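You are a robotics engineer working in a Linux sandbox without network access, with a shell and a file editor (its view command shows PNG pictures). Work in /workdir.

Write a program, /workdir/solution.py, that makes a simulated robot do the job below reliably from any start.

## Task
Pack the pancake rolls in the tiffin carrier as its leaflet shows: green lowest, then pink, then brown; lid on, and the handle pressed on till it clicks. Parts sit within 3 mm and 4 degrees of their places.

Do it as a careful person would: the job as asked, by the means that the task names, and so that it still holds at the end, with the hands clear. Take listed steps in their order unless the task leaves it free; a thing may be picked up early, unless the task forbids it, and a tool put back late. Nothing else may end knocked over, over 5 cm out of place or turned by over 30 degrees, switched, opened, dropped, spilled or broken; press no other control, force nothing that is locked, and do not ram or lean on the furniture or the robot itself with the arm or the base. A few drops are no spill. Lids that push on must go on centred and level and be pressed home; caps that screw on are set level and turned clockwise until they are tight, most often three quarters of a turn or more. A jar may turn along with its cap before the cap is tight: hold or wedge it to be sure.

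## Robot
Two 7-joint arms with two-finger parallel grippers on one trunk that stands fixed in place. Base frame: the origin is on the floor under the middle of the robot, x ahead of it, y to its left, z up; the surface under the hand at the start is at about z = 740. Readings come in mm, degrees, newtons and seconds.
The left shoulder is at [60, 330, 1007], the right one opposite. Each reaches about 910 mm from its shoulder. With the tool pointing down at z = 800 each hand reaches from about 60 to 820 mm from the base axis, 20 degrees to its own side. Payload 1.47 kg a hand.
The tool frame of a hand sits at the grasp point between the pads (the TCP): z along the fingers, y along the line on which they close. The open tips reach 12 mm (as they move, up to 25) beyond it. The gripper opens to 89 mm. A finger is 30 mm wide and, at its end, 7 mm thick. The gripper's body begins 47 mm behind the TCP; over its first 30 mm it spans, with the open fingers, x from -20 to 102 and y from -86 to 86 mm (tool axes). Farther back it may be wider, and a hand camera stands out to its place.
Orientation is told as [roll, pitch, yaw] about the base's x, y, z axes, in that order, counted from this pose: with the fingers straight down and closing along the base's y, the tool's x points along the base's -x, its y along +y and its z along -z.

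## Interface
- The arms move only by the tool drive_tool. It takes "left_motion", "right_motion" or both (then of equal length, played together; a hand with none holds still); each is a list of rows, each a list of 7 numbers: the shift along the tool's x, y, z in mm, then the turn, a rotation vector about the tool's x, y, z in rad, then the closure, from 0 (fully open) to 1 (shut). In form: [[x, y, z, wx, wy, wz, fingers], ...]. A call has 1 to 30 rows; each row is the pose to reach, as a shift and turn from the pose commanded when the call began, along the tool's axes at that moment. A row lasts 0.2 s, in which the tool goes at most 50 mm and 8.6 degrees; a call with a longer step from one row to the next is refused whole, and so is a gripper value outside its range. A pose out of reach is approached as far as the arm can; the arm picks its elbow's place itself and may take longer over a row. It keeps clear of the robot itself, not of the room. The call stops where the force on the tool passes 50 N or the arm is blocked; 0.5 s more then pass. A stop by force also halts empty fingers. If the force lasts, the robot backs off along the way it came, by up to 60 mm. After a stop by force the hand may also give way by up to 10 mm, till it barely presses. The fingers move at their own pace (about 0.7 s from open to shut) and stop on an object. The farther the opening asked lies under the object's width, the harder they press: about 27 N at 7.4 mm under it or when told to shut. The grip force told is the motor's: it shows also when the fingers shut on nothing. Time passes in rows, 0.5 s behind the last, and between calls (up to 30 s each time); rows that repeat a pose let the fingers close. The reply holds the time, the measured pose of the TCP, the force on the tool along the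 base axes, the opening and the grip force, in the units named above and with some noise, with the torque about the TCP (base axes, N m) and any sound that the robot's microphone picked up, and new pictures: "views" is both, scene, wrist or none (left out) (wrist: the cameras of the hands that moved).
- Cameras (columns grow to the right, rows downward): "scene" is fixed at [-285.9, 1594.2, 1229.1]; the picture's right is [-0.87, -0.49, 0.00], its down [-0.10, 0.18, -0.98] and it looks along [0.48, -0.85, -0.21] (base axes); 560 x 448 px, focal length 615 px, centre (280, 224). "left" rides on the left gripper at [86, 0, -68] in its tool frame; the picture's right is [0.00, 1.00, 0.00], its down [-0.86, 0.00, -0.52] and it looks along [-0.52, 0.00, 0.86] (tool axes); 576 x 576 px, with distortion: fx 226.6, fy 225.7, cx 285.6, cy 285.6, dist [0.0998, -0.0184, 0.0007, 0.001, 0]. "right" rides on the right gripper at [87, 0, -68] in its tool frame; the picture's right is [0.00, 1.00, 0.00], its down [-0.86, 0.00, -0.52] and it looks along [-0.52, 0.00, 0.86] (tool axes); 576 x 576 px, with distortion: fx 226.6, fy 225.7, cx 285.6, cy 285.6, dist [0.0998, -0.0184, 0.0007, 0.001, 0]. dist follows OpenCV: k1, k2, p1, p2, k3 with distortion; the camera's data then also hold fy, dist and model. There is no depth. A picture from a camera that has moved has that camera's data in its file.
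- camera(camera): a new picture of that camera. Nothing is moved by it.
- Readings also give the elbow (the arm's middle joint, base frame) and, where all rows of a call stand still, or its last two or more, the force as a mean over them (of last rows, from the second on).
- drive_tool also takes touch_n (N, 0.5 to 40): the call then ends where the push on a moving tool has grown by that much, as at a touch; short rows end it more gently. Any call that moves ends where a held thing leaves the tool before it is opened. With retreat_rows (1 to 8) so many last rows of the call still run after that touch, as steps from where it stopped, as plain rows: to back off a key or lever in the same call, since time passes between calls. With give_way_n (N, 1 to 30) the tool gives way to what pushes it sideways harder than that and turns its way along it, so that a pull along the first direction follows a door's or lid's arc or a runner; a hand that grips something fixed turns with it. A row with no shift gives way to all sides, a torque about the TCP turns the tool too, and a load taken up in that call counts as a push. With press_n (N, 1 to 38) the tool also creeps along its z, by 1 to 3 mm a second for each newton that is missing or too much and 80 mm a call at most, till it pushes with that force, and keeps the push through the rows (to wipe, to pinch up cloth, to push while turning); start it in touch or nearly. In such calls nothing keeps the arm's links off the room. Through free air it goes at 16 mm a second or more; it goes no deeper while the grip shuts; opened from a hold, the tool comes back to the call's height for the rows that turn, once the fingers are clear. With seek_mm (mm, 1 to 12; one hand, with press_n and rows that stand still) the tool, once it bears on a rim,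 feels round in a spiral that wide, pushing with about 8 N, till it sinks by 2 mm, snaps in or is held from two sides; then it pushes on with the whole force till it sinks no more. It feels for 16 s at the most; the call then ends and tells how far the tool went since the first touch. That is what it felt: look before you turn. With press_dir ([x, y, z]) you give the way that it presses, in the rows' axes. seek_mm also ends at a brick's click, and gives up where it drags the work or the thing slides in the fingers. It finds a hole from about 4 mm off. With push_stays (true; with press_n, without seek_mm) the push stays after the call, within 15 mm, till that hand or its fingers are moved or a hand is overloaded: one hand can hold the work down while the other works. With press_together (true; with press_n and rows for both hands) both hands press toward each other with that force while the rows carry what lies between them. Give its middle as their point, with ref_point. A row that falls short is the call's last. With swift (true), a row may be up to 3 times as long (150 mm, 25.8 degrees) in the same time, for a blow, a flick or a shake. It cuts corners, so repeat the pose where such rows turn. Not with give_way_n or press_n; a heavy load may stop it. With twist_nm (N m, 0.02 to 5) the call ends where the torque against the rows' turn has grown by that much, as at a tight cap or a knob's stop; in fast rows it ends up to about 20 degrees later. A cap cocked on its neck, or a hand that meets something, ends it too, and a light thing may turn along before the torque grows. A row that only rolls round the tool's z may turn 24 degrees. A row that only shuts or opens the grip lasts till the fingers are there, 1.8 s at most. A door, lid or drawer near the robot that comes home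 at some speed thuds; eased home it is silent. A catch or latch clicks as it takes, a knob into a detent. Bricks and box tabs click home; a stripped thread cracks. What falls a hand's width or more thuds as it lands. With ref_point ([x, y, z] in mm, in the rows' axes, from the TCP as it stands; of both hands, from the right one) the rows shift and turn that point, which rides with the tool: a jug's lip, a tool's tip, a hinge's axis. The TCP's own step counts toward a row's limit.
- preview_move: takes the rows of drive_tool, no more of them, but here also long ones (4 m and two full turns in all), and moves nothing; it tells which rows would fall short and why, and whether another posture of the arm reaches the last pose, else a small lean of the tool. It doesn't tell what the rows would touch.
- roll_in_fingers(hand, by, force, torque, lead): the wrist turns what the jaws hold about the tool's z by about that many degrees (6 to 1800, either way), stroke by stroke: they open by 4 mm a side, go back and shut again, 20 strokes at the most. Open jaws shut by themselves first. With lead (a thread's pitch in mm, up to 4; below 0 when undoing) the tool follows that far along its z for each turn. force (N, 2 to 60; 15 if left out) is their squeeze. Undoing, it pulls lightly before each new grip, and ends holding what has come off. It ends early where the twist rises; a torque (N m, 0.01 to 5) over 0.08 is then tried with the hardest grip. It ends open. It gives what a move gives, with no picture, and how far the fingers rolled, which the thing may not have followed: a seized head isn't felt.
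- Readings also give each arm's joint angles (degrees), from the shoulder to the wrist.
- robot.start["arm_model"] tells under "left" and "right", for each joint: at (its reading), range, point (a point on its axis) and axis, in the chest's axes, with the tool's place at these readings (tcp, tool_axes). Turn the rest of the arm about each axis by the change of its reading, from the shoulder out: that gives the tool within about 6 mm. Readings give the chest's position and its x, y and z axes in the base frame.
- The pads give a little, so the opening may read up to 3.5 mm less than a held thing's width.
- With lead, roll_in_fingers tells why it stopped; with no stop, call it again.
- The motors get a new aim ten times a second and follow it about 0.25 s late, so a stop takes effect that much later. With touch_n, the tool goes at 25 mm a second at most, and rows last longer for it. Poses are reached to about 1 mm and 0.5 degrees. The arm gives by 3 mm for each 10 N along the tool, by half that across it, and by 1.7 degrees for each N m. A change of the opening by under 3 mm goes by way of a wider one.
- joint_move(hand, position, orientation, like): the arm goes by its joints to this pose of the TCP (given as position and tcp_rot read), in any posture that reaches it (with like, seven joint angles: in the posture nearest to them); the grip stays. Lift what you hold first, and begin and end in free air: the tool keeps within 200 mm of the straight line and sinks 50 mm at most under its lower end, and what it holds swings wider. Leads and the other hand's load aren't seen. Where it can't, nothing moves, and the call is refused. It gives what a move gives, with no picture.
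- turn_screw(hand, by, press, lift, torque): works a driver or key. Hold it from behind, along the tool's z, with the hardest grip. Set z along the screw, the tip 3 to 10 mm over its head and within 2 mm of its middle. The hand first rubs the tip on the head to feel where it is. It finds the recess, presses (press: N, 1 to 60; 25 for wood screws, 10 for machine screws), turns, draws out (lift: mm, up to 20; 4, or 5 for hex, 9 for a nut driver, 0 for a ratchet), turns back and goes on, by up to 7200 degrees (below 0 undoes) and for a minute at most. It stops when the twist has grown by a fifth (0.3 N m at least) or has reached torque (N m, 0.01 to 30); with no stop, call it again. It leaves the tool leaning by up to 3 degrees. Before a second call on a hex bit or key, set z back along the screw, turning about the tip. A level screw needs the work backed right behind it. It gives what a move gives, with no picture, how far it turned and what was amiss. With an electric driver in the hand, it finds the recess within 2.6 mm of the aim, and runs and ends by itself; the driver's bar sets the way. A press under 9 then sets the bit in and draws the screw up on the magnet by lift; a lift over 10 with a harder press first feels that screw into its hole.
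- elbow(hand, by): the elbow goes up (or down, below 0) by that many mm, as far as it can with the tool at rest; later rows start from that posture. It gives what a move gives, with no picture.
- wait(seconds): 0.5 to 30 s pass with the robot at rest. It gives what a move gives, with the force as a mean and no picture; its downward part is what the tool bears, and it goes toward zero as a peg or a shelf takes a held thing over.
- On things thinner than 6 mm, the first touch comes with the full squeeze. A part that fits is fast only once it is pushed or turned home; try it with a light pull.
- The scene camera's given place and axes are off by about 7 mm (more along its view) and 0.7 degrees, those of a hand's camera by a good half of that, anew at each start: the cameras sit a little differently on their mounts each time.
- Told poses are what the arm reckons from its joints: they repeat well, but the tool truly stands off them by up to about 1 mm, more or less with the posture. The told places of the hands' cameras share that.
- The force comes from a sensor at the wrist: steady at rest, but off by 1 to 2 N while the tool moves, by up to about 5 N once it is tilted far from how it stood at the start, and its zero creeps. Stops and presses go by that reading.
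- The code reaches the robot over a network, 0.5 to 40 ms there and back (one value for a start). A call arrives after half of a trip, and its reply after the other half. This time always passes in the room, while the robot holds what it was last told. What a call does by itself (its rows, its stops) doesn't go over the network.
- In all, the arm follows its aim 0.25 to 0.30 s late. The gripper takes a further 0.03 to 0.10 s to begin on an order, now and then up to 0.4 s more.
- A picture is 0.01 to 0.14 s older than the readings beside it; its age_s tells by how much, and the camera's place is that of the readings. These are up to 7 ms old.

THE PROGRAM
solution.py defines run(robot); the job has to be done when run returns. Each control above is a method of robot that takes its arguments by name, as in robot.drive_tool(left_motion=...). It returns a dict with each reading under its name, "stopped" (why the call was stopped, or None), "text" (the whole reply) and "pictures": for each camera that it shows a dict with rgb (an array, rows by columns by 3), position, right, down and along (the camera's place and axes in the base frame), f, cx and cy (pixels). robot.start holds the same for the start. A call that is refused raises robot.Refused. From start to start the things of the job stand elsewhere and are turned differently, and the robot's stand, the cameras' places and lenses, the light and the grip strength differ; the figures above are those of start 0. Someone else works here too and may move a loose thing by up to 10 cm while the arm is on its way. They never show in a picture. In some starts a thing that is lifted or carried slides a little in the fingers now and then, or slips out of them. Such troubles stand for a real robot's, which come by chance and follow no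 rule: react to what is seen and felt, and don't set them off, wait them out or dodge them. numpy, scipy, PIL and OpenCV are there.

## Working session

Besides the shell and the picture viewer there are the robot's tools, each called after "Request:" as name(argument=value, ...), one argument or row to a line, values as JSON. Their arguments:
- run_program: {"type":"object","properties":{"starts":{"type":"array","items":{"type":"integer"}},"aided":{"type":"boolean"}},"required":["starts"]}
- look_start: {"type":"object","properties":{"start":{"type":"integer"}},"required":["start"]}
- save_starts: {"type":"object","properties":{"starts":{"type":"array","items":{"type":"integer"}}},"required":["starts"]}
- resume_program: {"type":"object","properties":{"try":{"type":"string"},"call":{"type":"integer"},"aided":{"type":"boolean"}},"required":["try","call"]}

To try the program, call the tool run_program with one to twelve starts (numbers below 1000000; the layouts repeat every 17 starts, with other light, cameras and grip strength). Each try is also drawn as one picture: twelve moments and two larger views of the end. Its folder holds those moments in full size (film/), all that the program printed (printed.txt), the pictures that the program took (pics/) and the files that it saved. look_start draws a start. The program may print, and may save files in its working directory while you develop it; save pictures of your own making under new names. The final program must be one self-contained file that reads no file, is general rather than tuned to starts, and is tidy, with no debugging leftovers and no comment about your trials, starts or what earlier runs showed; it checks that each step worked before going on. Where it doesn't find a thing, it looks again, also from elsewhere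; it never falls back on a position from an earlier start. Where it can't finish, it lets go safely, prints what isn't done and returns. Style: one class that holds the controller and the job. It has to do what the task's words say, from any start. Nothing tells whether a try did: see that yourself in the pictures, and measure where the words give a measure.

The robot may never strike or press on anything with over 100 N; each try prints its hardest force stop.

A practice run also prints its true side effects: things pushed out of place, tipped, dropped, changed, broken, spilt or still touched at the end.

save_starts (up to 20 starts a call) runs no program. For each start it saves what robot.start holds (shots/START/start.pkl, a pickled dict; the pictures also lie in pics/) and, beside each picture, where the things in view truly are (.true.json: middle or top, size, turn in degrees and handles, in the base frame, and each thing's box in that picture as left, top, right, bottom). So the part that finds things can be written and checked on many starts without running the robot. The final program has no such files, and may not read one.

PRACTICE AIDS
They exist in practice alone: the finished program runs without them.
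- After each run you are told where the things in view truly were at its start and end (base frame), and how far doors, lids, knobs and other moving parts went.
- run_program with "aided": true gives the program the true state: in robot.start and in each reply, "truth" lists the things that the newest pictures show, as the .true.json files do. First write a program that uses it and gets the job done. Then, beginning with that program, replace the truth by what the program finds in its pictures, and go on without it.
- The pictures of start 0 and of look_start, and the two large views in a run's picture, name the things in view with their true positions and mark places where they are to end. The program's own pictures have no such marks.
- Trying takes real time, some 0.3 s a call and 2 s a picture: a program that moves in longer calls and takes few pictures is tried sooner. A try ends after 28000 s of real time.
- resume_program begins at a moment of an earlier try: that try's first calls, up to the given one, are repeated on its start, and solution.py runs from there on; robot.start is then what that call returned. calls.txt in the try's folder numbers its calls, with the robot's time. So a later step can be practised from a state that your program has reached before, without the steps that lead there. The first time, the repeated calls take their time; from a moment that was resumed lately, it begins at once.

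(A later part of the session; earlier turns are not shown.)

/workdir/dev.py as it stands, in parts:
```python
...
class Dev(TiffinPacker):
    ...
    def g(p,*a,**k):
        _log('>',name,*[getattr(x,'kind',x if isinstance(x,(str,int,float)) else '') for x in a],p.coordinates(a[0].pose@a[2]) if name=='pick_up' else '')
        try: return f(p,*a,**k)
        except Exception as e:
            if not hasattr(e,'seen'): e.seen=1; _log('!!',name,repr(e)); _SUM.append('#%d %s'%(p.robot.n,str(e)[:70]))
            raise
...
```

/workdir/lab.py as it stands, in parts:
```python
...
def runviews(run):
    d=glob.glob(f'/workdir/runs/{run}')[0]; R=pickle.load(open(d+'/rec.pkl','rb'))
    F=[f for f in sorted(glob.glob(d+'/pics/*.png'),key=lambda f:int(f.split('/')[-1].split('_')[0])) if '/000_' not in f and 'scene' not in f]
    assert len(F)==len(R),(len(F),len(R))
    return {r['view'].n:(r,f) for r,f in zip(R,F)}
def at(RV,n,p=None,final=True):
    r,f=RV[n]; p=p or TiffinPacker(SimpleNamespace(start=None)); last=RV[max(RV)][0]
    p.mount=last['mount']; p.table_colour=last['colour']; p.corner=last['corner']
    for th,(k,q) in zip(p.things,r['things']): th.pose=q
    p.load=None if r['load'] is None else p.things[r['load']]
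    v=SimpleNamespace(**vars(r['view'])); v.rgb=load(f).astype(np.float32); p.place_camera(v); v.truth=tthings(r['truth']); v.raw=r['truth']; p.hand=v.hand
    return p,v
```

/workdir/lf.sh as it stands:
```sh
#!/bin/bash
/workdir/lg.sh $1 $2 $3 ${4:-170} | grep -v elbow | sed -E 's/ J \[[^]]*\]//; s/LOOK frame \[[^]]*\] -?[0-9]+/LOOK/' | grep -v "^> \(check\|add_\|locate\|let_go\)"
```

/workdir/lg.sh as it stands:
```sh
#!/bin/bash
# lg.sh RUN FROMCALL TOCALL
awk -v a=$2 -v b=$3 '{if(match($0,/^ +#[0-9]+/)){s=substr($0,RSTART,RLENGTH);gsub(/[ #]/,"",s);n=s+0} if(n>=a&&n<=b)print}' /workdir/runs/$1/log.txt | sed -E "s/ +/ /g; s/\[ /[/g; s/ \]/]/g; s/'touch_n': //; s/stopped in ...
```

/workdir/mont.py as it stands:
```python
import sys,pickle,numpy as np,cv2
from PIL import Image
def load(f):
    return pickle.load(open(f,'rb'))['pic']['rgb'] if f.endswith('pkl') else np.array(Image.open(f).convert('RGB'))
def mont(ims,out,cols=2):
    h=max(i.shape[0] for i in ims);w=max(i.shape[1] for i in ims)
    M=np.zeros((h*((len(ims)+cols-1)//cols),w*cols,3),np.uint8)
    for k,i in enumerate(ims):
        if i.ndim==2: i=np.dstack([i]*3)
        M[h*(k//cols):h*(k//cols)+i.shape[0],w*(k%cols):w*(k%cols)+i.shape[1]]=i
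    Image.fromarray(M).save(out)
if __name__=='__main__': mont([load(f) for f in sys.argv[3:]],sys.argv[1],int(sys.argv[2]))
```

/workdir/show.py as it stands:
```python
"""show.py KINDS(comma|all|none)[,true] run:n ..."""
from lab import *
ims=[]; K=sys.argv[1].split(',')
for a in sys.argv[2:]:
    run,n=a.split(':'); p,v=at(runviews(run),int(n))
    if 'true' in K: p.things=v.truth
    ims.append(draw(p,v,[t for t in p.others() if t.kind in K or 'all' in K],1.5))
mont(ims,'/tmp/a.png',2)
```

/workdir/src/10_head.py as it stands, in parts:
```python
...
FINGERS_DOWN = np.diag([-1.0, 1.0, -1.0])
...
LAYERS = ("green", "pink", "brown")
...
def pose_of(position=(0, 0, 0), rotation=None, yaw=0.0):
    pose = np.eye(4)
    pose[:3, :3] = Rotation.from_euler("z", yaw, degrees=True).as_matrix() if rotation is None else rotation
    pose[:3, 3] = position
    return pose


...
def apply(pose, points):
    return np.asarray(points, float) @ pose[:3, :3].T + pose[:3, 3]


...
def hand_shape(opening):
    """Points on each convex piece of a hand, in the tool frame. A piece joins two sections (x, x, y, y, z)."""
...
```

```bash
cd /workdir && ./lf.sh 014_start5 208 236 200 | grep -v misfit | sed 's/LOOK.*ti(/LOOK ti(/'; echo; ./lf.sh 014_start5 345 356 200 | sed 's/LOOK.*br(/LOOK br(/'; echo;  ./lf.sh 014_start9 380 390 200 | sed 's/LOOK.*br(/LOOK br(/'
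```

```text
 #208 LOOK ti(0.0,0.0,767|0,0)
 fit tin [208] sup 0.74 [594 510.6 744.5] 45.0 moved 1.0 0.3 err [1 0.5 1] yaw -0.0 tilt 0.2/0
 #209 t390 l 14 {3} [639.7 457.6 789.4] [0 11.9 -135.3] F [0.2 -0.7 -0.4] w 23.7 0.0 
 #210 t391 l 2 [639.6 457.7 789.5] [0.3 11.9 -135.2] F [0.1 -0.7 -0.3] w 5.6 27.6 
 #211 t393 l 6 [639.4 457.8 839.4] [0.1 12 -134.7] F [0.3 -0.4 -2.1] w 5.6 27.1 
> thread_tin 
 #212 LOOK ti(0.0,0.0,767|0,0)
 fit tin [212] sup 0.68 [594.2 508.8 794.3] 46.1 moved 1.6 1.5 err [1.4 0.5 -0.2] yaw 0.1 tilt 1.1/1
 fit tin [212] sup 0.68 [594.2 508.8 794.3] 46.1 moved 1.6 1.5 err [1.4 0.5 -0.2] yaw 0.1 tilt 1.1/1
 #213 t399 l 23 [663.9 209.9 981.5] [1.6 11.9 92.7] F [0.4 -0.9 -1.7] w 5.6 27.4 
 #214 LOOK ti(0.0,0.0,767|0,0)
 fit tin [214] sup 0.72 [638.9 111.4 744.9] 93.0 moved 0.8 0.2 err [0.9 1.4 0.4] yaw -0.0 tilt 0.0/0
 fit tin [214] sup 0.72 [638.9 111.4 744.9] 93.0 moved 0.8 0.3 err [0.9 1.4 0.4] yaw -0.0 tilt 0.0/0
 fit frame [214] sup 0.84 [637.9 111.2 739.6] -86.7 moved 1.1 0.3 err [-0.2 1.2 -0.4] yaw 0.3 tilt 0.0/0
 #216 t402 l 5 [570.5 112.8 979.7] [0.9 12 92.3] F [0.9 -0.6 -2.1] w 5.6 26.7 
 #217 LOOK ti(-0.9,1.1,955|0,3)
 fit tin [217] sup 0.62 [639.1 110.1 932.6] -87.1 moved 1.6 2.5 err [0.1 0.1 0.1] yaw -0.1 tilt 2.5/3
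 fit tin [217] sup 0.24 [637.2 111.1 934.3] -86.7 moved 1.1 0.8 err [-2.1 0.4 1.8] yaw 0.3 tilt 1.0/3
 fit tin [217, 214] sup 0.67 [638.9 111.3 744.7] 93.0 moved 0.2 0.1 err [0.9 1.3 0.2] yaw 0.0 tilt 0.0/0
 fit tin [217, 214] sup 0.67 [638.9 111.3 744.7] 93.0 moved 0.2 0.1 err [0.9 1.3 0.2] yaw 0.0 tilt 0.0/0
 fit frame [217, 214] sup 0.71 [637.9 111.2 739.4] -86.7 moved 1.0 0.1 err [-0.1 1.1 -0.6] yaw 0.3 tilt 0.0/0
 #218 t408 l 12 {3} [569.1 112 931.6] [0.9 9.4 92.9] F [0.5 -0.4 -2] w 5.6 27.8 
 #219 t411 l 12 {3} [569.6 110.7 911.3] [0.7 9.1 92.4] F [0.3 -0.4 -2.1] w 5.6 26.9 
 #220 t414 l 15 {4} [569.4 111.1 843.6] [0.6 9.6 92.3] F [0.3 -0.5 -2.2] w 5.6 26.6 
 #221 t416 l 8 {3} [569.2 111.1 839.4] [0.5 9.6 92.6] F [0.5 -0.6 -0.6] w 5.6 27.5 ['TOUCH5']
 #222 t420 l 16 [570.3 111.9 980.4] [0.9 9.6 92.9] F [0.4 -0.8 -1.7] w 5.6 26.4 
!! thread_tin RuntimeError('the tin did not go down the posts')
> thread_tin 
 #223 LOOK ti(-2.0,0.1,953|2,1)
 fit tin [223] sup 0.67 [638.3 112.2 930.2] -84.2 moved 3.0 2.3 err [0.4 0.1 -0.3] yaw 0.8 tilt 0.4/1
 fit tin [223] sup 0.46 [637.8 113.1 933.1] -84.9 moved 1.5 2.0 err [-0.3 0.7 2.6] yaw 0.1 tilt 1.0/1
 #225 t423 l 6 [697.6 184.6 985.9] [0.5 9.7 90.5] F [0.5 -0.1 -2.3] w 5.6 27.2 
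 #226 LOOK ti(0.0,0.0,767|0,0)
 fit tin [226] sup 0.63 [639 111.1 745.2] 93.1 moved 0.6 0.1 err [1 1.1 0.7] yaw 0.1 tilt 0.0/0
 fit tin [226] sup 0.63 [639 111.1 745.2] 93.1 moved 0.6 0.1 err [1 1.1 0.7] yaw 0.1 tilt 0.0/0
 fit frame [226] sup 0.75 [637.6 110.9 740] -86.7 moved 1.4 0.0 err [-0.5 0.9 -0] yaw 0.3 tilt 0.0/0
 #227 t426 l 6 [568.6 113.1 983.8] [0.6 9.9 90.1] F [0.2 -0.7 -1.8] w 5.6 27.5 
 #228 LOOK ti(0.9,-1.1,956|0,1)
 fit tin [228] sup 0.65 [637.1 109.9 933.7] -86.9 moved 0.4 0.2 err [0.1 0.9 0.2] yaw 0.1 tilt 0.1/1
 fit tin [228] sup 0.65 [637.1 109.9 933.7] -86.9 moved 0.4 0.2 err [0.1 0.9 0.2] yaw 0.1 tilt 0.1/1
 fit tin [228, 226] sup 0.61 [638.9 111 745.2] 93.0 moved 0.1 0.2 err [0.9 1 0.7] yaw -0.0 tilt 0.1/0
 fit tin [228, 226] sup 0.61 [638.9 111 745.2] 93.0 moved 0.1 0.2 err [0.9 1 0.7] yaw -0.0 tilt 0.1/0
 fit frame [228, 226] sup 0.69 [637.6 111.6 739.9] -86.3 moved 1.5 0.5 err [-0.5 1.6 -0.1] yaw 0.7 tilt 0.0/0
 #229 t432 l 12 {3} [569.2 114.7 934.8] [0.6 9.6 90.7] F [0.5 -0.3 -2.1] w 5.6 27.4 
 #230 t435 l 12 {3} [569.5 113.8 915.2] [0.5 10 90.7] F [0.3 -0.5 -2] w 5.6 27.0 
 #231 t438 l 15 {4} [568.7 114.8 846.1] [0.4 9.8 90.7] F [1 -0.5 -2.3] w 5.6 27.4 
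 #232 t440 l 8 {3} [569.2 113.6 839.8] [0.2 9.6 90.6] F [0.6 -0.5 -0.5] w 5.6 27.1 ['TOUCH8']
 #233 t442 l 2 [569.1 113.6 839.7] [0.2 9.7 90.6] F [0.3 -0.6 -0.7] w 16.0 0.2 
 #234 t443 l 6 [569.3 120 878.9] [0.2 9.7 90.6] F [0.5 -0.6 -0.7] w 16.0 0.0 
 #235 t445 l 7 [637.1 169.7 968.2] [0.1 19.9 90.6] F [0.6 -0.5 -0.8] w 16.0 0.0 
 #236 LOOK ti(-1.0,0.1,812|0,0)
 fit tin [236] sup 0.76 [638.1 112 790.1] -87.1 moved 0.7 0.9 err [0.2 1 0.6] yaw -0.1 tilt 0.1/0
 fit frame [236] sup 0.87 [638.1 111.3 740.1] -86.7 moved 0.7 0.4 err [0.1 1.2 0.1] yaw 0.3 tilt 0.0/0
> complete pink 

 #345 t678 r 17 [486 109.1 979.7] [0.2 34.6 -176.3] F [0.6 0.6 -0.4] w 23.9 2.4 
 #346 LOOK gr(0.1,1.0,761|0,0) gr(42.1,0.8,761|0,0) gr(-41.0,0.1,761|1,0) ti(0.0,0.0,767|0,0) pi(0.0,0.0,806|1,0) pi(40.1,0.9,806|1,0) pi(-41.0,0.1,806|-1,0) ti(-1.0,0.1,812|0
 fit tin [346] sup 0.82 [636.7 109.3 835.3] 93.9 moved 2.8 0.5 err [-0.3 -0.7 0.8] yaw 0.9 tilt 0.1/0
 fit frame [346] sup 0.64 [637.5 109.4 740.2] -86.9 moved 0.8 0.9 err [-0.5 -0.6 0.2] yaw 0.1 tilt 0.0/0
 #348 t681 r 6 [635 83 966.4] [10.5 18.6 -172.7] F [0.5 1.1 -0.3] w 23.9 2.4 
 #349 t684 r 3 {3} [635.3 83.1 922.4] [10.6 18.7 -172.7] F [0.6 0.9 -0.5] w 23.9 2.1 
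 #350 LOOK gr(0.1,1.0,761|0,0) gr(42.1,0.8,761|0,0) gr(-41.0,0.1,761|1,0) ti(0.0,0.0,767|0,0) pi(0.0,0.0,806|1,0) pi(40.1,0.9,806|1,0) pi(-41.0,0.1,806|-1,0) ti(-1.0,0.1,812|0
 fit brown [350] sup 0.54 [639 79.7 901.3] -176.1 moved 0.6 0.3 err [-1 0.7 0.3] yaw -0.1 tilt 0.6/1
 fit brown [350] sup 0.54 [639 79.7 901.3] -176.1 moved 0.6 0.3 err [-1 0.7 0.3] yaw -0.1 tilt 0.6/1
 fit tin [350, 346] sup 0.82 [636.8 109.2 835.1] 93.4 moved 0.2 0.5 err [-0.3 -0.8 0.6] yaw 0.4 tilt 0.1/0
 fit frame [350, 346] sup 0.65 [636.9 109.3 740] -86.7 moved 0.1 0.7 err [-1.1 -0.7 -0] yaw 0.3 tilt 0.0/0
 #351 t689 r 14 {2} [635.4 72.4 878.7] [10.3 17.8 -173.3] F [0.8 0.9 -0.3] w 23.9 2.0 
 #352 t690 r 2 [635.3 72.5 878.8] [10.3 17.8 -173.3] F [0.6 1.2 0.1] w 28.8 0.1 
 #353 t691 r 5 [623.2 78.2 916.6] [10.3 17.8 -173.3] F [0.8 0.9 -0.1] w 28.8 0.1 
 #354 t693 r 5 [576.9 89.9 970.5] [10.3 17.8 -173.3] F [0.8 0.9 -0.2] w 28.8 0.0 
 #355 LOOK gr(0.1,1.0,761|0,0) gr(42.1,0.8,761|0,0) gr(-41.0,0.1,761|1,0) ti(0.0,0.0,767|0,0) pi(0.0,0.0,806|1,0) pi(40.1,0.9,806|1,0) pi(-41.0,0.1,806|-1,0) ti(-1.0,0.1,812|0
 fit tin [355] sup 0.80 [636.9 108.9 834.8] 93.4 moved 0.4 0.1 err [-0.1 -0.1 0.3] yaw 0.4 tilt 0.1/0
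 fit frame [355] sup 0.88 [637.1 109.3 739.7] -86.6 moved 0.5 0.0 err [-0.9 -0.6 -0.3] yaw 0.4 tilt 0.0/0
 fit brown [355] sup 0.79 [638.4 69.3 851] -176.1 moved 2.1 0.5 err [-1.6 0.3 0] yaw 0.9 tilt 0.0/0
 misfit brown 0.83 [-39.6 0.8 16.2]
> move_aside brown 
!! move_aside LookupError('no hand can take the brown')
 #356 t702 r 4 [513.1 -29.1 991.1] [7.3 13.3 -175.2] F [0.2 1.1 0] w 28.8 0.0 

 #380 t743 r 12 [708.1 -74.3 972.2] [-11.3 25.4 -113.9] F [0.6 0.4 -0.8] w 24.6 1.0 
 #381 LOOK gr(-42.1,2.4,761|-2,0) gr(-1.9,-0.7,761|-2,0) gr(39.5,-1.2,761|-1,0) ti(-1.3,0.6,767|-2,0) pi(-40.5,0.9,806|0,0) pi(-0.3,-2.2,806|0,0) pi(42.1,0.7,806|2,0) ti(0.0,0.
 fit tin [381] sup 0.86 [680.8 53.9 835.9] -19.2 moved 1.3 0.2 err [0.8 -0.2 1.4] yaw -0.2 tilt 0.2/0
 fit frame [381] sup 0.79 [680.5 54 740.8] -19.9 moved 0.3 0.5 err [0.5 0 0.8] yaw -0.9 tilt 0.0/0
 #382 t745 r 6 [653.3 58.2 964.3] [-10.9 25.7 -113.6] F [0.3 1 -1] w 24.6 1.2 
 #383 t747 r 3 {3} [653.3 57.8 922] [-11.4 25.4 -113.9] F [0.5 0.7 -0.3] w 24.6 1.8 
 #384 LOOK gr(-42.1,2.4,761|-2,0) gr(-1.9,-0.7,761|-2,0) gr(39.5,-1.2,761|-1,0) ti(-1.3,0.6,767|-2,0) pi(-40.5,0.9,806|0,0) pi(-0.3,-2.2,806|0,0) pi(42.1,0.7,806|2,0) ti(0.0,0.
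 fit brown [384] sup 0.69 [651.4 62.8 901.1] -109.1 moved 0.8 0.4 err [0.4 -0.2 -0.9] yaw -0.1 tilt 0.5/2
 fit brown [384] sup 0.72 [651.4 62.8 901.2] -109.1 moved 0.8 0.3 err [0.4 -0.2 -0.8] yaw -0.1 tilt 0.5/2
 fit tin [384, 381] sup 0.85 [680.8 53.9 835.7] -19.2 moved 0.1 0.1 err [0.7 -0.1 1.2] yaw -0.2 tilt 0.1/0
 fit frame [384, 381] sup 0.75 [680.4 53.3 740.6] -19.7 moved 0.7 0.2 err [0.4 -0.7 0.6] yaw -0.7 tilt 0.0/0
 #385 t752 r 14 {2} [645.4 62 879.5] [-11 25.7 -113.7] F [0.7 0.4 -0.6] w 24.6 1.5 
 #386 t753 r 2 [645.4 61.9 879.6] [-10.9 25.7 -113.7] F [0.9 0.8 0] w 29.6 0.0 
 #387 t755 r 6 [645.1 43.3 915.3] [-10.9 25.8 -113.7] F [0.5 0.6 -0.2] w 29.6 0.1 
 #388 t756 r 5 [649.9 -15.1 971.3] [-11 25.8 -113.7] F [0.6 0.5 0.2] w 29.6 0.1 
 #389 LOOK gr(-42.1,2.4,761|-2,0) gr(-1.9,-0.7,761|-2,0) gr(39.5,-1.2,761|-1,0) ti(-1.3,0.6,767|-2,0) pi(-40.5,0.9,806|0,0) pi(-0.3,-2.2,806|0,0) pi(42.1,0.7,806|2,0) ti(0.0,0.
 fit tin [389] sup 0.83 [680.8 53.9 835.8] -19.2 moved 0.1 0.1 err [0.7 -0.1 1.3] yaw -0.2 tilt 0.1/0
 fit frame [389] sup 0.87 [680.9 54.3 740.6] -19.5 moved 0.4 0.2 err [0.9 0.3 0.6] yaw -0.5 tilt 0.0/0
 fit brown [389] sup 0.97 [644.4 67.3 851.8] -109.3 moved 3.4 0.0 err [1.4 0.3 0.8] yaw -0.3 tilt 0.0/0
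 misfit brown 1.13 [-38.7 0.7 16]
> move_aside brown 
!! move_aside LookupError('no hand can take the brown')
 #390 t769 r 3 [582.7 -88.9 987.8] [-8.4 20.6 -127.4] F [0.3 0.9 -0.3] w 29.6 0.1 
```

```bash
cd /workdir && ./lf.sh 014_start4 408 484 190 | grep -v "misfit" | sed -E 's/LOOK.*(ti\([^)]*857)/LOOK \1/' | uniq | grep -v "fit handle \[4[46][57]\]"
```

```text
 #408 t787 l 2 [594.6 95.9 991.2] [0 15.6 -160.9] F [-1 -0.2 0.1] w 40.0 0.0 
 #409 LOOK gr(41.0,2.0,761|2,0) gr(-42.0,0.0,761|0,0) gr(1.0,1.0,761|1,0) ti(-1.0,1.0,767|1,0) pi(-1.0,2.0,806|0,0) pi(-41.0,1.0,806|-1,0) pi(39.0,1.0,806|0,0) ti(-1
 fit lid [409] sup 0.59 [656.2 117.7 872.9] -0.6 moved 0.5 0.0 err [-0.8 -0.3 -0.1] yaw 0.0 tilt 0.0/0
 fit frame [409] sup 0.70 [655.1 118.2 739.7] -90.0 moved 1.2 0.0 err [0 -1.8 -0.3] yaw -0.0 tilt 0.0/0
> pick_up handle right [775.7 -175.7 814.9 89.9 10.1 25]
 #410 t790 l 12 [339.9 360.1 1046.9] [-0.2 0.1 -179.9] F [-1.3 0 0] w 40.0 0.0 
 #411 t792 r 5 [473.1 -309.9 1021.2] [3.3 7.8 -151.5] F [-0.1 -0.4 0.3] w 41.9 0.0 
 #413 t794 r 3 [552.4 -279.8 1006.3] [5.2 12.4 -133.8] F [0 -0.5 0.3] w 41.9 0.1 
 #415 t798 r 9 [766.2 -201.3 963.4] [11 24.6 -85.6] F [0 -0.5 -0.1] w 41.9 0.1 
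 #416 t802 r 5 {3} [766.5 -200.6 868] [11.1 24.6 -85.6] F [-0.1 -0.4 -0.1] w 41.9 0.0 
 #417 LOOK gr(41.0,2.0,761|2,0) gr(-42.0,0.0,761|0,0) gr(1.0,1.0,761|1,0) ti(-1.0,1.0,767|1,0) pi(-1.0,2.0,806|0,0) pi(-41.0,1.0,806|-1,0) pi(39.0,1.0,806|0,0) ti(-1
 fit handle [417] sup 0.84 [778.2 -169 744.6] -90.1 moved 1.2 0.0 err [0.2 1 0.9] yaw -0.1 tilt 0.1/0
 #418 t806 r 15 {3} [775.9 -174.4 814.7] [11.1 24.6 -85] F [-0.3 -0.6 0.3] w 41.9 0.0 
 #419 t807 r 2 [775.9 -174.6 814.8] [11.1 24.6 -85] F [-0.3 -0.7 0.3] w 20.8 19.6 
 #420 t809 r 6 [775.9 -174.8 864.1] [11.2 24.6 -85.5] F [0 -0.5 -0.4] w 20.8 20.2 
> press_handle 
 #421 LOOK gr(41.0,2.0,761|2,0) gr(-42.0,0.0,761|0,0) gr(1.0,1.0,761|1,0) ti(-1.0,1.0,767|1,0) pi(-1.0,2.0,806|0,0) pi(-41.0,1.0,806|-1,0) pi(39.0,1.0,806|0,0) ti(-1
 fit handle [421] sup 0.82 [779.6 -169.7 793.9] -90.6 moved 1.5 0.6 err [1.2 0.4 0.2] yaw -0.6 tilt 0.6/0
 #422 t812 r 12 [574.6 -4.2 1009.7] [10.6 24.8 -85.4] F [-0.4 -0.3 -0.1] w 20.8 20.0 
 #424 t814 r 3 [521.8 39.2 1010.3] [10.2 24.7 -85.1] F [-0.2 -0.5 -0.4] w 20.8 19.8 
 #425 LOOK gr(41.0,2.0,761|2,0) gr(-42.0,0.0,761|0,0) gr(1.0,1.0,761|1,0) ti(-1.0,1.0,767|1,0) pi(-1.0,2.0,806|0,0) pi(-41.0,1.0,806|-1,0) pi(39.0,1.0,806|0,0) ti(-1
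 fit lid [425] sup 0.72 [656.8 118.2 872.9] -0.5 moved 0.8 0.1 err [-0.3 0.2 -0.1] yaw 0.0 tilt 0.0/0
 fit frame [425] sup 0.56 [657.1 120 739.8] -89.2 moved 1.8 0.7 err [2.1 0 -0.2] yaw 0.8 tilt 0.0/0
 #426 t817 r 6 [655.2 114 1003.7] [10.5 24.9 -84.3] F [-0.5 -0.9 -0.4] w 20.8 19.6 
 #427 LOOK gr(41.0,2.0,761|2,0) gr(-42.0,0.0,761|0,0) gr(1.0,1.0,761|1,0) ti(-1.0,1.0,767|1,0) pi(-1.0,2.0,806|0,0) pi(-41.0,1.0,806|-1,0) pi(39.0,1.0,806|0,0) ti(-1
 fit handle [427] sup 0.83 [657.3 119.5 933.6] -89.2 moved 0.7 0.6 err [0.6 0.6 0.9] yaw -0.2 tilt 0.6/1
 fit lid [427, 425] sup 0.75 [657 118.3 872.6] -0.5 moved 0.4 0.1 err [-0.1 0.3 -0.4] yaw 0.0 tilt 0.1/0
 fit frame [427, 425] sup 0.60 [657.4 119.6 739.5] -88.6 moved 1.3 0.6 err [2.4 -0.4 -0.5] yaw 1.4 tilt 0.0/0
 #428 t819 r 3 {4} [654.4 114 996.1] [11.4 25 -83.4] F [-0.1 -0.6 -0.4] w 20.8 19.6 
 #429 t821 r 19 {4} [654.7 114.1 990.5] [11.4 25 -83.4] F [0 -0.5 0.9] w 20.8 20.4 ['TOUCH7']
 #430 t822 r 2 [654.3 114.4 994.3] [11.3 25 -83.4] F [-0.4 -0.5 -0.4] w 20.8 20.3 
 #431 t823 r 2 {4} [654.6 112.1 995] [10.8 24.8 -83.7] F [-0.3 -0.6 -0.4] w 20.8 20.2 
 #432 t824 r 18 {4} [655.3 111.8 990.6] [11 25 -83.5] F [-0.2 -0.4 1] w 20.8 19.5 ['TOUCH7']
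 #433 t825 r 2 [654.3 112.6 994.1] [10.9 25 -83.6] F [-0.3 -0.6 -0.4] w 20.8 19.6 
 #434 t826 r 2 {4} [654.4 114.7 995] [11.7 24.8 -82.7] F [-0.3 -0.6 -0.4] w 20.8 19.8 
 #435 t828 r 18 {4} [654.6 115.2 989] [11.7 25.1 -83.1] F [-0.3 -0.1 -0.7] w 20.8 20.0 ['TOUCH7']
 #436 t829 r 3 [654.4 115.3 995.4] [10.6 24.6 -83.5] F [-0.3 -0.6 -0.6] w 20.8 20.0 
 #437 t830 r 2 {4} [654.6 110.4 994.2] [11.4 25.1 -83.5] F [-0.3 -0.6 -0.4] w 20.8 19.5 
 #438 t832 r 18 {4} [654.8 110.5 990.2] [11.5 25.4 -83.4] F [0 -0.6 0.6] w 20.8 19.5 ['TOUCH6']
 #439 t833 r 2 [654.5 111.4 994.1] [11.2 24.7 -83.5] F [-0.4 -0.5 -0.7] w 20.8 19.7 
 #440 t834 r 3 {4} [654.9 116.8 994.7] [11 25.2 -83.1] F [-0.5 -0.7 -0.4] w 20.8 19.9 
 #441 t836 r 18 {4} [654.3 117.7 990.5] [11.1 25.3 -83.5] F [-0.4 -0.8 0.6] w 20.8 20.5 ['TOUCH7']
 #442 t837 r 2 [655.1 116.8 994.4] [10.8 24.6 -83.6] F [-0.4 -0.5 -0.7] w 20.8 19.7 
 #443 t839 r 6 {5} [654.5 113.2 1003.9] [11.3 24.9 -83.4] F [-0.5 -0.5 -0.6] w 20.8 19.5 
!! press_handle RuntimeError('the handle did not click')
> press_handle 
 #444 LOOK gr(41.0,2.0,761|2,0) gr(-42.0,0.0,761|0,0) gr(1.0,1.0,761|1,0) ti(-1.0,1.0,767|1,0) pi(-1.0,2.0,806|0,0) pi(-41.0,1.0,806|-1,0) pi(39.0,1.0,806|0,0) ti(-1
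 fit handle [444] sup 0.84 [657 118 933.6] -88.6 moved 0.9 0.9 err [-0 0.6 -0.1] yaw -0.6 tilt 0.9/1
 #445 t841 r 6 [525.5 41.7 1009.9] [11.5 25.8 -83.2] F [-0.3 -0.4 -0.8] w 20.8 20.1 
 #446 LOOK gr(41.0,2.0,761|2,0) gr(-42.0,0.0,761|0,0) gr(1.0,1.0,761|1,0) ti(-1.0,1.0,767|1,0) pi(-1.0,2.0,806|0,0) pi(-41.0,1.0,806|-1,0) pi(39.0,1.0,806|0,0) ti(-1
 fit lid [446] sup 0.72 [656.5 119 872.7] -0.4 moved 0.8 0.1 err [-0.5 1 -0.3] yaw 0.0 tilt 0.0/0
 fit frame [446] sup 0.59 [657.2 120.2 739.6] -88.2 moved 1.3 0.4 err [2.2 0.2 -0.4] yaw 1.8 tilt 0.0/0
 #447 t843 r 6 [654.8 114.9 1002.7] [11.7 25.9 -82.5] F [-0.4 -0.4 -0.5] w 20.8 19.5 
 #448 LOOK gr(41.0,2.0,761|2,0) gr(-42.0,0.0,761|0,0) gr(1.0,1.0,761|1,0) ti(-1.0,1.0,767|1,0) pi(-1.0,2.0,806|0,0) pi(-41.0,1.0,806|-1,0) pi(39.0,1.0,806|0,0) ti(-1
 fit handle [448] sup 0.80 [657.9 120.7 932.7] -88.0 moved 0.5 0.3 err [0.6 0.8 -0] yaw 0.0 tilt 0.5/1
 fit lid [448, 446] sup 0.75 [656.8 119 872.4] -0.4 moved 0.5 0.1 err [-0.2 0.9 -0.6] yaw 0.0 tilt 0.1/0
 fit frame [448, 446] sup 0.65 [657.3 120.3 739.3] -88.5 moved 1.4 0.3 err [2.3 0.3 -0.7] yaw 1.5 tilt 0.0/0
 #449 t845 r 3 {4} [655.4 114 995.8] [11 26.1 -83.4] F [-0.5 -0.6 -0.6] w 20.8 19.8 
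 #450 t847 r 19 {4} [654.6 113.9 990.4] [11 26.1 -83.3] F [-0.2 -0.6 0.7] w 20.8 20.2 ['TOUCH7']
 #451 t848 r 2 [655.6 114.3 993.6] [11 26.1 -83.4] F [-0.7 -0.7 -0.8] w 20.8 19.4 
 #452 t849 r 2 {4} [654.7 113.2 994.6] [11.2 25.6 -83.3] F [-0.3 -0.7 -0.8] w 20.8 19.7 
 #453 t851 r 18 {4} [654.2 113 990.3] [11.3 25.9 -83.2] F [-0.5 -0.7 0.7] w 20.8 20.3 ['TOUCH7']
 #454 t852 r 2 [655.5 112.7 993.7] [11.3 25.9 -83.2] F [-0.5 -0.7 -0.6] w 20.8 20.1 
 #455 t853 r 2 {4} [654.5 116.2 994.6] [11.3 25.9 -83.2] F [-0.2 -0.8 -0.7] w 20.8 19.8 
 #456 t855 r 18 {4} [654 116.4 990.1] [11.3 26 -83.2] F [-0.6 -0.8 0.6] w 20.8 20.0 ['TOUCH7']
 #457 t856 r 2 [655.4 115.4 994.5] [10.9 26 -83.4] F [-0.3 -0.8 -0.5] w 20.8 19.9 
 #458 t857 r 2 {4} [654.3 111.9 993.9] [10.9 26 -83.4] F [-0.3 -0.7 -0.7] w 20.8 19.5 
 #459 t859 r 18 {4} [654.6 112 990.2] [10.9 26.1 -83.4] F [-0.1 -0.7 0.4] w 20.8 20.0 ['TOUCH7']
 #460 t860 r 2 [654.9 111.2 993.8] [11.7 25.8 -83.1] F [-0.4 -0.7 -0.8] w 20.8 19.8 
 #461 t861 r 3 {4} [654.5 117.5 994.8] [10.9 26.1 -83.4] F [-0.3 -0.5 -0.7] w 20.8 20.0 
 #462 t863 r 18 {4} [654.6 117.2 990.2] [10.9 26.1 -83.4] F [-0.4 -0.7 0.7] w 20.8 19.3 ['TOUCH7']
 #463 t864 r 2 [654.9 117 994] [10.9 26.1 -83.4] F [-0.3 -0.5 -0.8] w 20.8 19.5 
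 #464 t865 r 6 {5} [653.9 114.2 1004] [11.6 25.8 -83.1] F [-0.3 -0.6 -0.7] w 20.8 20.5 
!! press_handle RuntimeError('the handle did not click')
> press_handle 
 #465 LOOK gr(41.0,2.0,761|2,0) gr(-42.0,0.0,761|0,0) gr(1.0,1.0,761|1,0) ti(-1.0,1.0,767|1,0) pi(-1.0,2.0,806|0,0) pi(-41.0,1.0,806|-1,0) pi(39.0,1.0,806|0,0) ti(-1
 #466 t868 r 6 [525.4 44.2 1009.3] [11.2 26.4 -82.8] F [-0.5 -0.2 -0.8] w 20.8 19.5 
 #467 LOOK gr(41.0,2.0,761|2,0) gr(-42.0,0.0,761|0,0) gr(1.0,1.0,761|1,0) ti(-1.0,1.0,767|1,0) pi(-1.0,2.0,806|0,0) pi(-41.0,1.0,806|-1,0) pi(39.0,1.0,806|0,0) ti(-1
 fit lid [467] sup 0.72 [656.8 118.5 872.6] -0.4 moved 0.5 0.1 err [-0.2 0.5 -0.4] yaw 0.0 tilt 0.0/0
 fit frame [467] sup 0.61 [657.3 119.5 739.5] -88.2 moved 1.2 0.2 err [2.3 -0.4 -0.5] yaw 1.8 tilt 0.0/0
 #469 t871 r 6 [654.7 114.1 1003.8] [11.2 26.8 -82.8] F [-0.5 -0.7 -0.6] w 20.8 19.4 
 #470 LOOK gr(41.0,2.0,761|2,0) gr(-42.0,0.0,761|0,0) gr(1.0,1.0,761|1,0) ti(-1.0,1.0,767|1,0) pi(-1.0,2.0,806|0,0) pi(-41.0,1.0,806|-1,0) pi(39.0,1.0,806|0,0) ti(-1
 fit handle [470] sup 0.80 [657.3 120.1 933.8] -88.2 moved 0.4 0.4 err [0.2 0 0.1] yaw -0.2 tilt 0.3/1
 fit lid [470, 467] sup 0.75 [656.9 118.5 872.5] -0.3 moved 0.2 0.1 err [-0.1 0.5 -0.5] yaw 0.0 tilt 0.1/0
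 fit frame [470, 467] sup 0.65 [657.3 119.9 739.5] -88.8 moved 1.5 0.7 err [2.3 -0.1 -0.5] yaw 1.2 tilt 0.0/0
 #471 t873 r 3 {4} [655.1 113.7 994.7] [11.3 26.7 -83.3] F [-0.5 -0.7 -0.4] w 20.8 20.1 
 #472 t875 r 18 {4} [654.7 114.7 981.8] [10.6 26.6 -83.8] F [-1.6 1.5 -0.8] w 20.8 20.1 ['TOUCH11']
 #473 t880 r 20 {15} [654.3 114.3 971.7] [11.2 27.2 -83.2] F [-6.7 -0.4 7.6] w 20.8 20.3 ['heard: snap']
 #474 t882 r 2 [653.8 114.2 971.5] [11.2 27.2 -83.3] F [-0.5 -0.8 0.3] w 38.1 0.1 
 #475 t884 r 5 [649.7 95.5 999.8] [11 26.6 -83.4] F [-0.4 -0.6 0.1] w 38.1 0.0 
 #477 t886 r 4 [658.1 28.2 1036.2] [0.4 34.8 -88.2] F [-0.3 -0.6 0] w 38.1 0.1 
 #478 LOOK gr(42.0,1.3,761|1,0) gr(-41.0,-0.3,761|0,0) gr(1.0,-0.0,761|0,0) ti(0.0,1.0,767|0,0) pi(-1.0,2.0,806|-1,0) pi(-41.0,0.7,806|-1,0) pi(40.0,0.3,806|0,0) ti(
 fit handle [478] sup 0.84 [656 120.3 901.7] -88.7 moved 1.4 0.1 err [0 0.3 0] yaw 0.3 tilt 0.0/0
 fit frame [478] sup 0.09 [655.8 120.4 739.7] -89.3 moved 0.2 0.6 err [-0.2 0.4 -0.3] yaw -0.3 tilt 0.0/0
 #479 t888 r 4 [583.4 -63.4 1038.2] [0.1 26.7 -109.9] F [-0.1 -0.4 0.3] w 38.1 0.0 
 #481 t891 r 8 [432.5 -245.2 1043.8] [0.2 10.3 -153] F [0 -0.2 0.2] w 38.1 0.1 
 #483 t894 r 6 [338.8 -360.1 1046.3] [-0.3 0 -180] F [-0.1 -0.3 -0.2] w 38.1 0.0 
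END frame [656.0, 120.0] -89 ti(0.0,1.0,767|0,0) ti(-1.0,0.0,812|-1,0) ti(2.0,-0.0,857|-1,0) li(3.0,0.9,891|0,0) ha(0.0,0.0,936|0,0) ['#443 the handle did not click', '#464 the handle did no
```

```bash
cd /workdir && export OMP_NUM_THREADS=1 && python show.py frame,true 014_start4:425 014_start4:427 014_start4:409 014_start4:478
```

```text
(no output)
```

View /tmp/a.png

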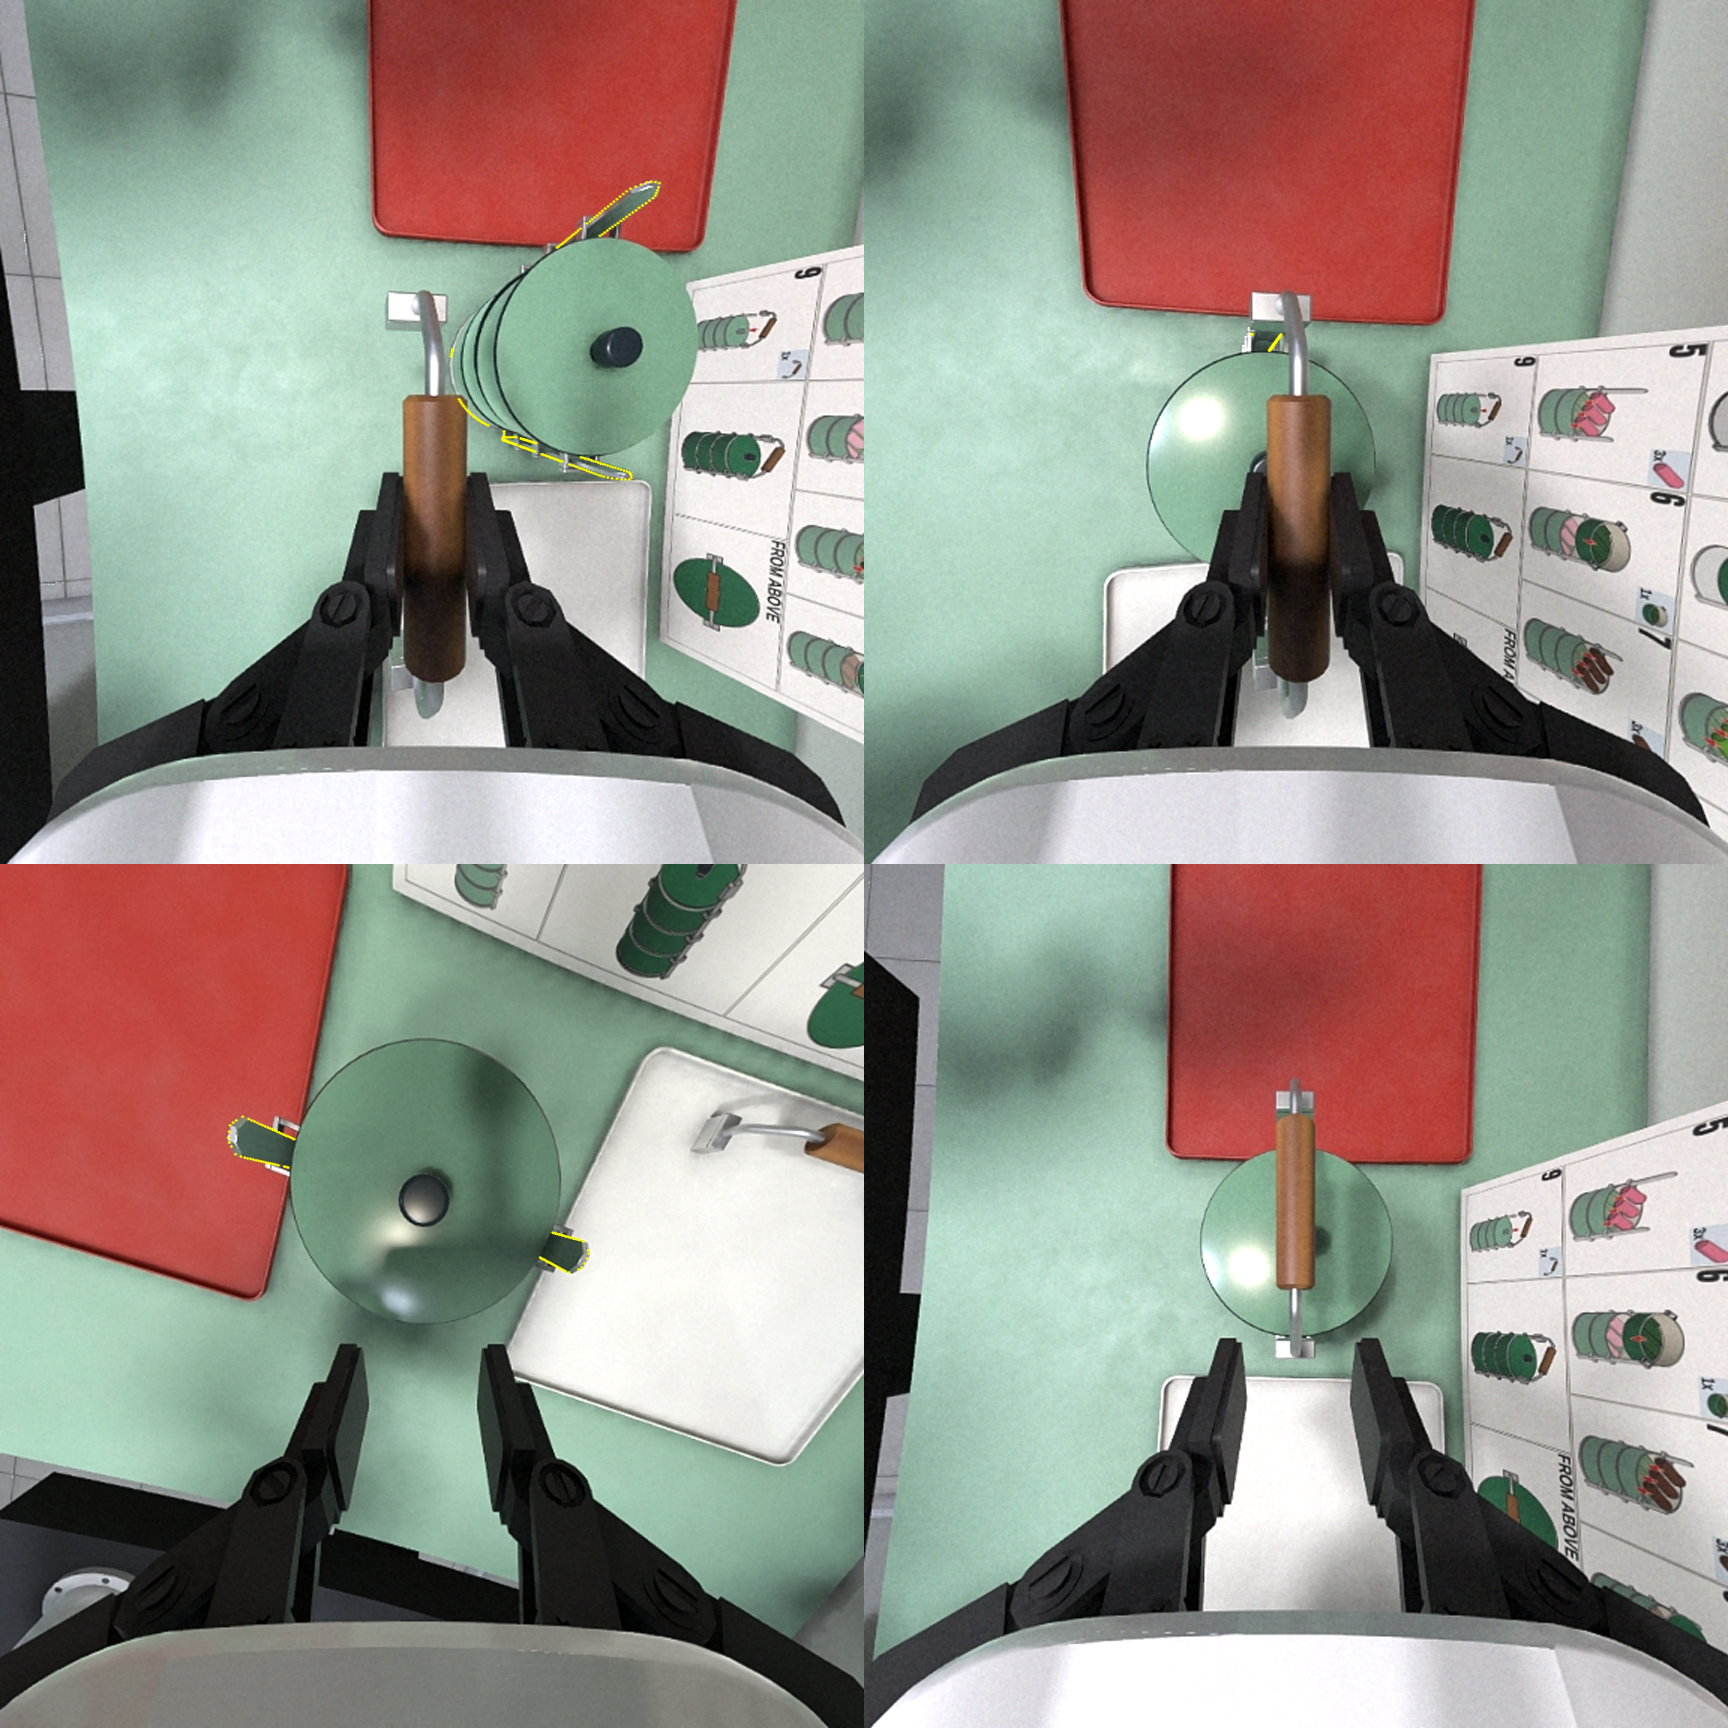

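```bash
cd /workdir && export OMP_NUM_THREADS=1 && cat > st.py <<'E'
"""Statistics of roll grips and drops from logs: st.py RUNGLOB"""
from lab import *
import re
def nums(s): return [float(x) for x in re.findall(r'-?\d+\.?\d*',s)]
def drives(l):
    m=re.match(r' +#(\d+) t\d+ drive (\w) \d+ (\{.*\})? *\[([^]]*)\] \[([^]]*)\] F \[([^]]*)\] w (\S+) (\S+)',l)
    if m: return SimpleNamespace(n=int(m[1]),h=m[2],T=pose_of(nums(m[4]),Rotation.from_euler('xyz',nums(m[5]),degrees=True).as_matrix()@FINGERS_DOWN),w=float(m[7]),f=float(m[8]),touch='as much as was asked' in l)
G=[];D=[]
for d in sorted(sum((glob.glob(f'runs/{a}') for a in sys.argv[1:]),[])):
    L=open(d+'/log.txt').read().splitlines(); dr=[]; fits={}; mode=None; rel=None; g=[]
    for l in L:
        x=drives(l)
        if x: dr.append(x)
        m=re.match(r' +fit (\w+) \[[^]]*\] sup (\S+) \[([^]]*)\] (\S+)',l)
        if m: fits[m[1]]=(pose_of(nums(m[3]),yaw=float(m[4])),dr[-1].T)
        if l.startswith('> pick_up'): kind=l.split()[2]; mode='pick'
        if l.startswith(('> lay_roll','> put_aside')) and mode=='pick' and kind in LAYERS: g.append('%s%.1f/%.1f>%.1f'%(dr[-1].h,dr[-2].w,dr[-2].f,dr[-1].f)); mode=l.split()[1]
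        if l.startswith('> let_go') and mode=='lay_roll':
            R,T=fits[kind]; tin=fits['tin'][0]; P=inv(tin)@dr[-1].T@inv(T)@R; A=inv(tin)@dr[-1].T; rel=(P[:3,3],A[:3,2],dr[-1],tin); mode=None
        m=re.match(r' +misfit (green|pink|brown) (\S+) \[([^]]*)\]',l)
        if m and rel and abs(nums(m[3])[0]-rel[0][0])<12:
            e=np.array(nums(m[3])); s=np.sign(rel[0][0]) if abs(rel[0][0])>20 else 1; t=np.sign(rel[1][1])
            D.append([int(d.split('start')[1]),rel[2].n,rel[0][0]*s,e[0]*s,(e[0]-rel[0][0])*s,rel[0][1]*t,e[1]*t,rel[0][2]-16,np.degrees(np.arcsin(rel[1][0]*s)),np.degrees(np.arcsin(rel[1][1]*t)),rel[2].touch]); rel=None
    if len(sys.argv)<3 and 'start' in sys.argv[1]: print(d[5:],' '.join(g))
    G+=[nums(x) for x in g]
D=np.array(D); G=np.array(G); np.set_printoptions(precision=1); S=D[D[:,2]>20]; M=D[D[:,2]<=20]
if 'start' in sys.argv[1]: print('start n relx endx dx rely endy drop lean tilt touch'); print(S[np.argsort(S[:,7])])
np.set_printoptions(precision=2)
for n,X in (('side',S),('mid',M)): print(n,len(X),'mean',X[:,2:8].mean(0),'sd',X[:,2:8].std(0),'x',X[:,3].min(),X[:,3].max(),'y',X[:,6].min(),X[:,6].max())
print('grip force',np.percentile(G[:,1],[0,10,50,90,100]),'after lift',np.percentile(G[:,2],[0,10,50,90,100]))
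E
python st.py '014_start*'; python - <<'E'
from lab import *
for run,n,k in (('014_start5',133,'green'),('014_start5',137,'green'),('014_start9',249,'pink'),('014_start9',253,'pink'),('014_start9',279,'pink')):
    RV=runviews(run); p,v=at(RV,n)
    print(run,n,p.corner,[(t['centre'],t['yaw'],t['tilt']) for t in v.raw if k in t['name'] and t['centre'][1]<-340])
for pos,r in (([593,-467.5,787.2],[15.2,24,50.1]),([585.8,-468.8,773.7],[15.1,24.9,50.9]),([586.3,-468.3,823.7],[14.9,24.4,51]),([577.1,-459.5,823.5],[18.7,24,-133.3])):
    T=pose_of(pos,Rotation.from_euler('xyz',r,degrees=True).as_matrix()@FINGERS_DOWN); P=apply(T,hand_shape(36).points); i=P[:,1].argmin(); print(P[i],hand_shape(36).points[i])
E
```

```text
014_start0 l25.0/1.2>1.7 r24.6/1.8>1.6 l24.6/1.1>0.9 r25.0/1.6>1.4
014_start12 l24.9/1.7>1.6 r24.9/2.0>1.8
014_start2 
014_start4 l24.8/1.5>1.5 l24.8/1.5>1.3 r24.8/2.2>1.5 l23.9/2.3>1.8 r24.8/1.5>0.7 r24.5/1.1>1.8 r24.8/1.4>1.5 l24.8/1.3>0.7 l24.8/2.4>2.6 l25.1/2.0>1.0
014_start5 r24.8/1.8>1.2 r24.4/1.5>0.1 r24.4/1.9>2.0 l24.8/1.8>2.1 r24.8/1.2>1.2 r23.9/2.1>1.9 l24.8/1.9>1.2 r23.9/1.3>2.4
014_start9 r24.6/1.4>1.6 r25.4/1.1>1.4 l25.0/1.7>1.9 r25.0/1.1>1.1 r25.0/1.0>0.0 r25.4/1.3>0.0 r25.4/1.8>1.9 l25.0/1.7>1.9 r25.0/1.7>1.8
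start n relx endx dx rely endy drop lean tilt touch
[[  4.  358.   39.9  40.3   0.4  -0.2   1.6   4.4  16.7   2.    0. ]
 [  5.  181.   39.6  40.9   1.3  -0.4  -0.4   5.5  13.2  38.6   0. ]
 [  4.  338.   40.   40.9   0.9  -0.7   0.5   5.8  14.1  13.2   0. ]
 [  5.  257.   39.4  40.9   1.5   0.    0.5   5.9  12.5  28.5   0. ]
 [  0.  225.   39.7  40.6   0.9  -0.3  -0.4   6.   12.3  26.1   0. ]
 [  9.  215.   40.   40.8   0.8  -0.    0.8   6.1  12.6  27.    0. ]
 [  5.  351.   40.2  39.6  -0.6  -0.5  -0.8   6.4   9.3  18.1   0. ]
 [  9.  308.   40.5  41.8   1.3   0.6   0.8   6.5  15.9  25.2   0. ]
 [  5.  278.   39.3  40.7   1.4   0.4   0.7   6.8  12.8  27.    0. ]
 [  4.  137.   39.8  41.7   1.9   0.   -0.1   6.8  12.6  25.2   0. ]
 [  4.  255.   40.1  40.1  -0.    0.3   0.3   6.9   8.8  26.6   0. ]
 [  0.  148.   40.1  40.3   0.2   0.2   0.3   7.   12.7  24.9   0. ]
 [  9.  385.   39.4  38.7  -0.7   0.2   0.7   7.    9.   26.1   0. ]
 [  0.  122.   39.8  39.9   0.1   0.5   0.5   7.1  12.4  23.1   0. ]
 [  5.  121.   40.1  42.    1.9   0.2  -0.4   7.3  12.9  24.1   0. ]
 [ 12.  194.   39.   41.    2.    0.2  -0.5   7.4  12.6  23.7   0. ]
 [ 12.  169.   40.1  42.2   2.1   0.2   0.8   7.5  12.8  24.7   0. ]
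 [  4.  237.   39.6  40.2   0.6  -0.2   0.2   7.5  12.6  25.    0. ]
 [  9.  121.   40.8  41.2   0.4  -0.3   0.6   7.7  12.8  24.6   0. ]
 [  9.  144.   39.5  40.4   0.9  -0.   -0.2   8.4  13.2  18.7   0. ]
 [  4.  164.   39.6  41.1   1.5  -0.5  -0.4   8.9  12.3  26.1   0. ]]
side 21 mean [39.83 40.73  0.9  -0.01  0.24  6.81] sd [0.41 0.81 0.79 0.35 0.58 0.98] x 38.7 42.2 y -0.8 1.6
mid 8 mean [-0.06 -0.14 -0.08  0.01  0.46  1.56] sd [0.43 0.89 0.55 0.21 0.89 0.92] x -1.5 1.1 y -0.6 1.8
grip force [1.   1.1  1.6  2.08 2.4 ] after lift [0.   0.7  1.5  1.98 2.6 ]
014_start5 133 [1025.  -477.5  740. ] [([635.0, -356.0, 752.0], -5.0, 0)]
014_start5 137 [1025.  -477.5  740. ] [([630.0, -351.0, 752.0], 0.0, 0)]
014_start9 249 [ 995.  -527.5  740. ] [([579.0, -467.0, 752.0], 44.0, 0)]
014_start9 253 [ 995.  -527.5  740. ] [([583.0, -462.0, 752.0], 39.0, 0)]
014_start9 279 [ 995.  -527.5  740. ] [([580.0, -470.0, 752.0], 36.0, 0)]
[ 571.36 -541.43  884.33] [104. -14. -66.]
[ 566.09 -541.75  871.98] [104. -14. -66.]
[ 566.04 -541.78  921.47] [104. -14. -66.]
[ 429.04 -545.   1073.3 ] [ -48.   48. -295.]
```

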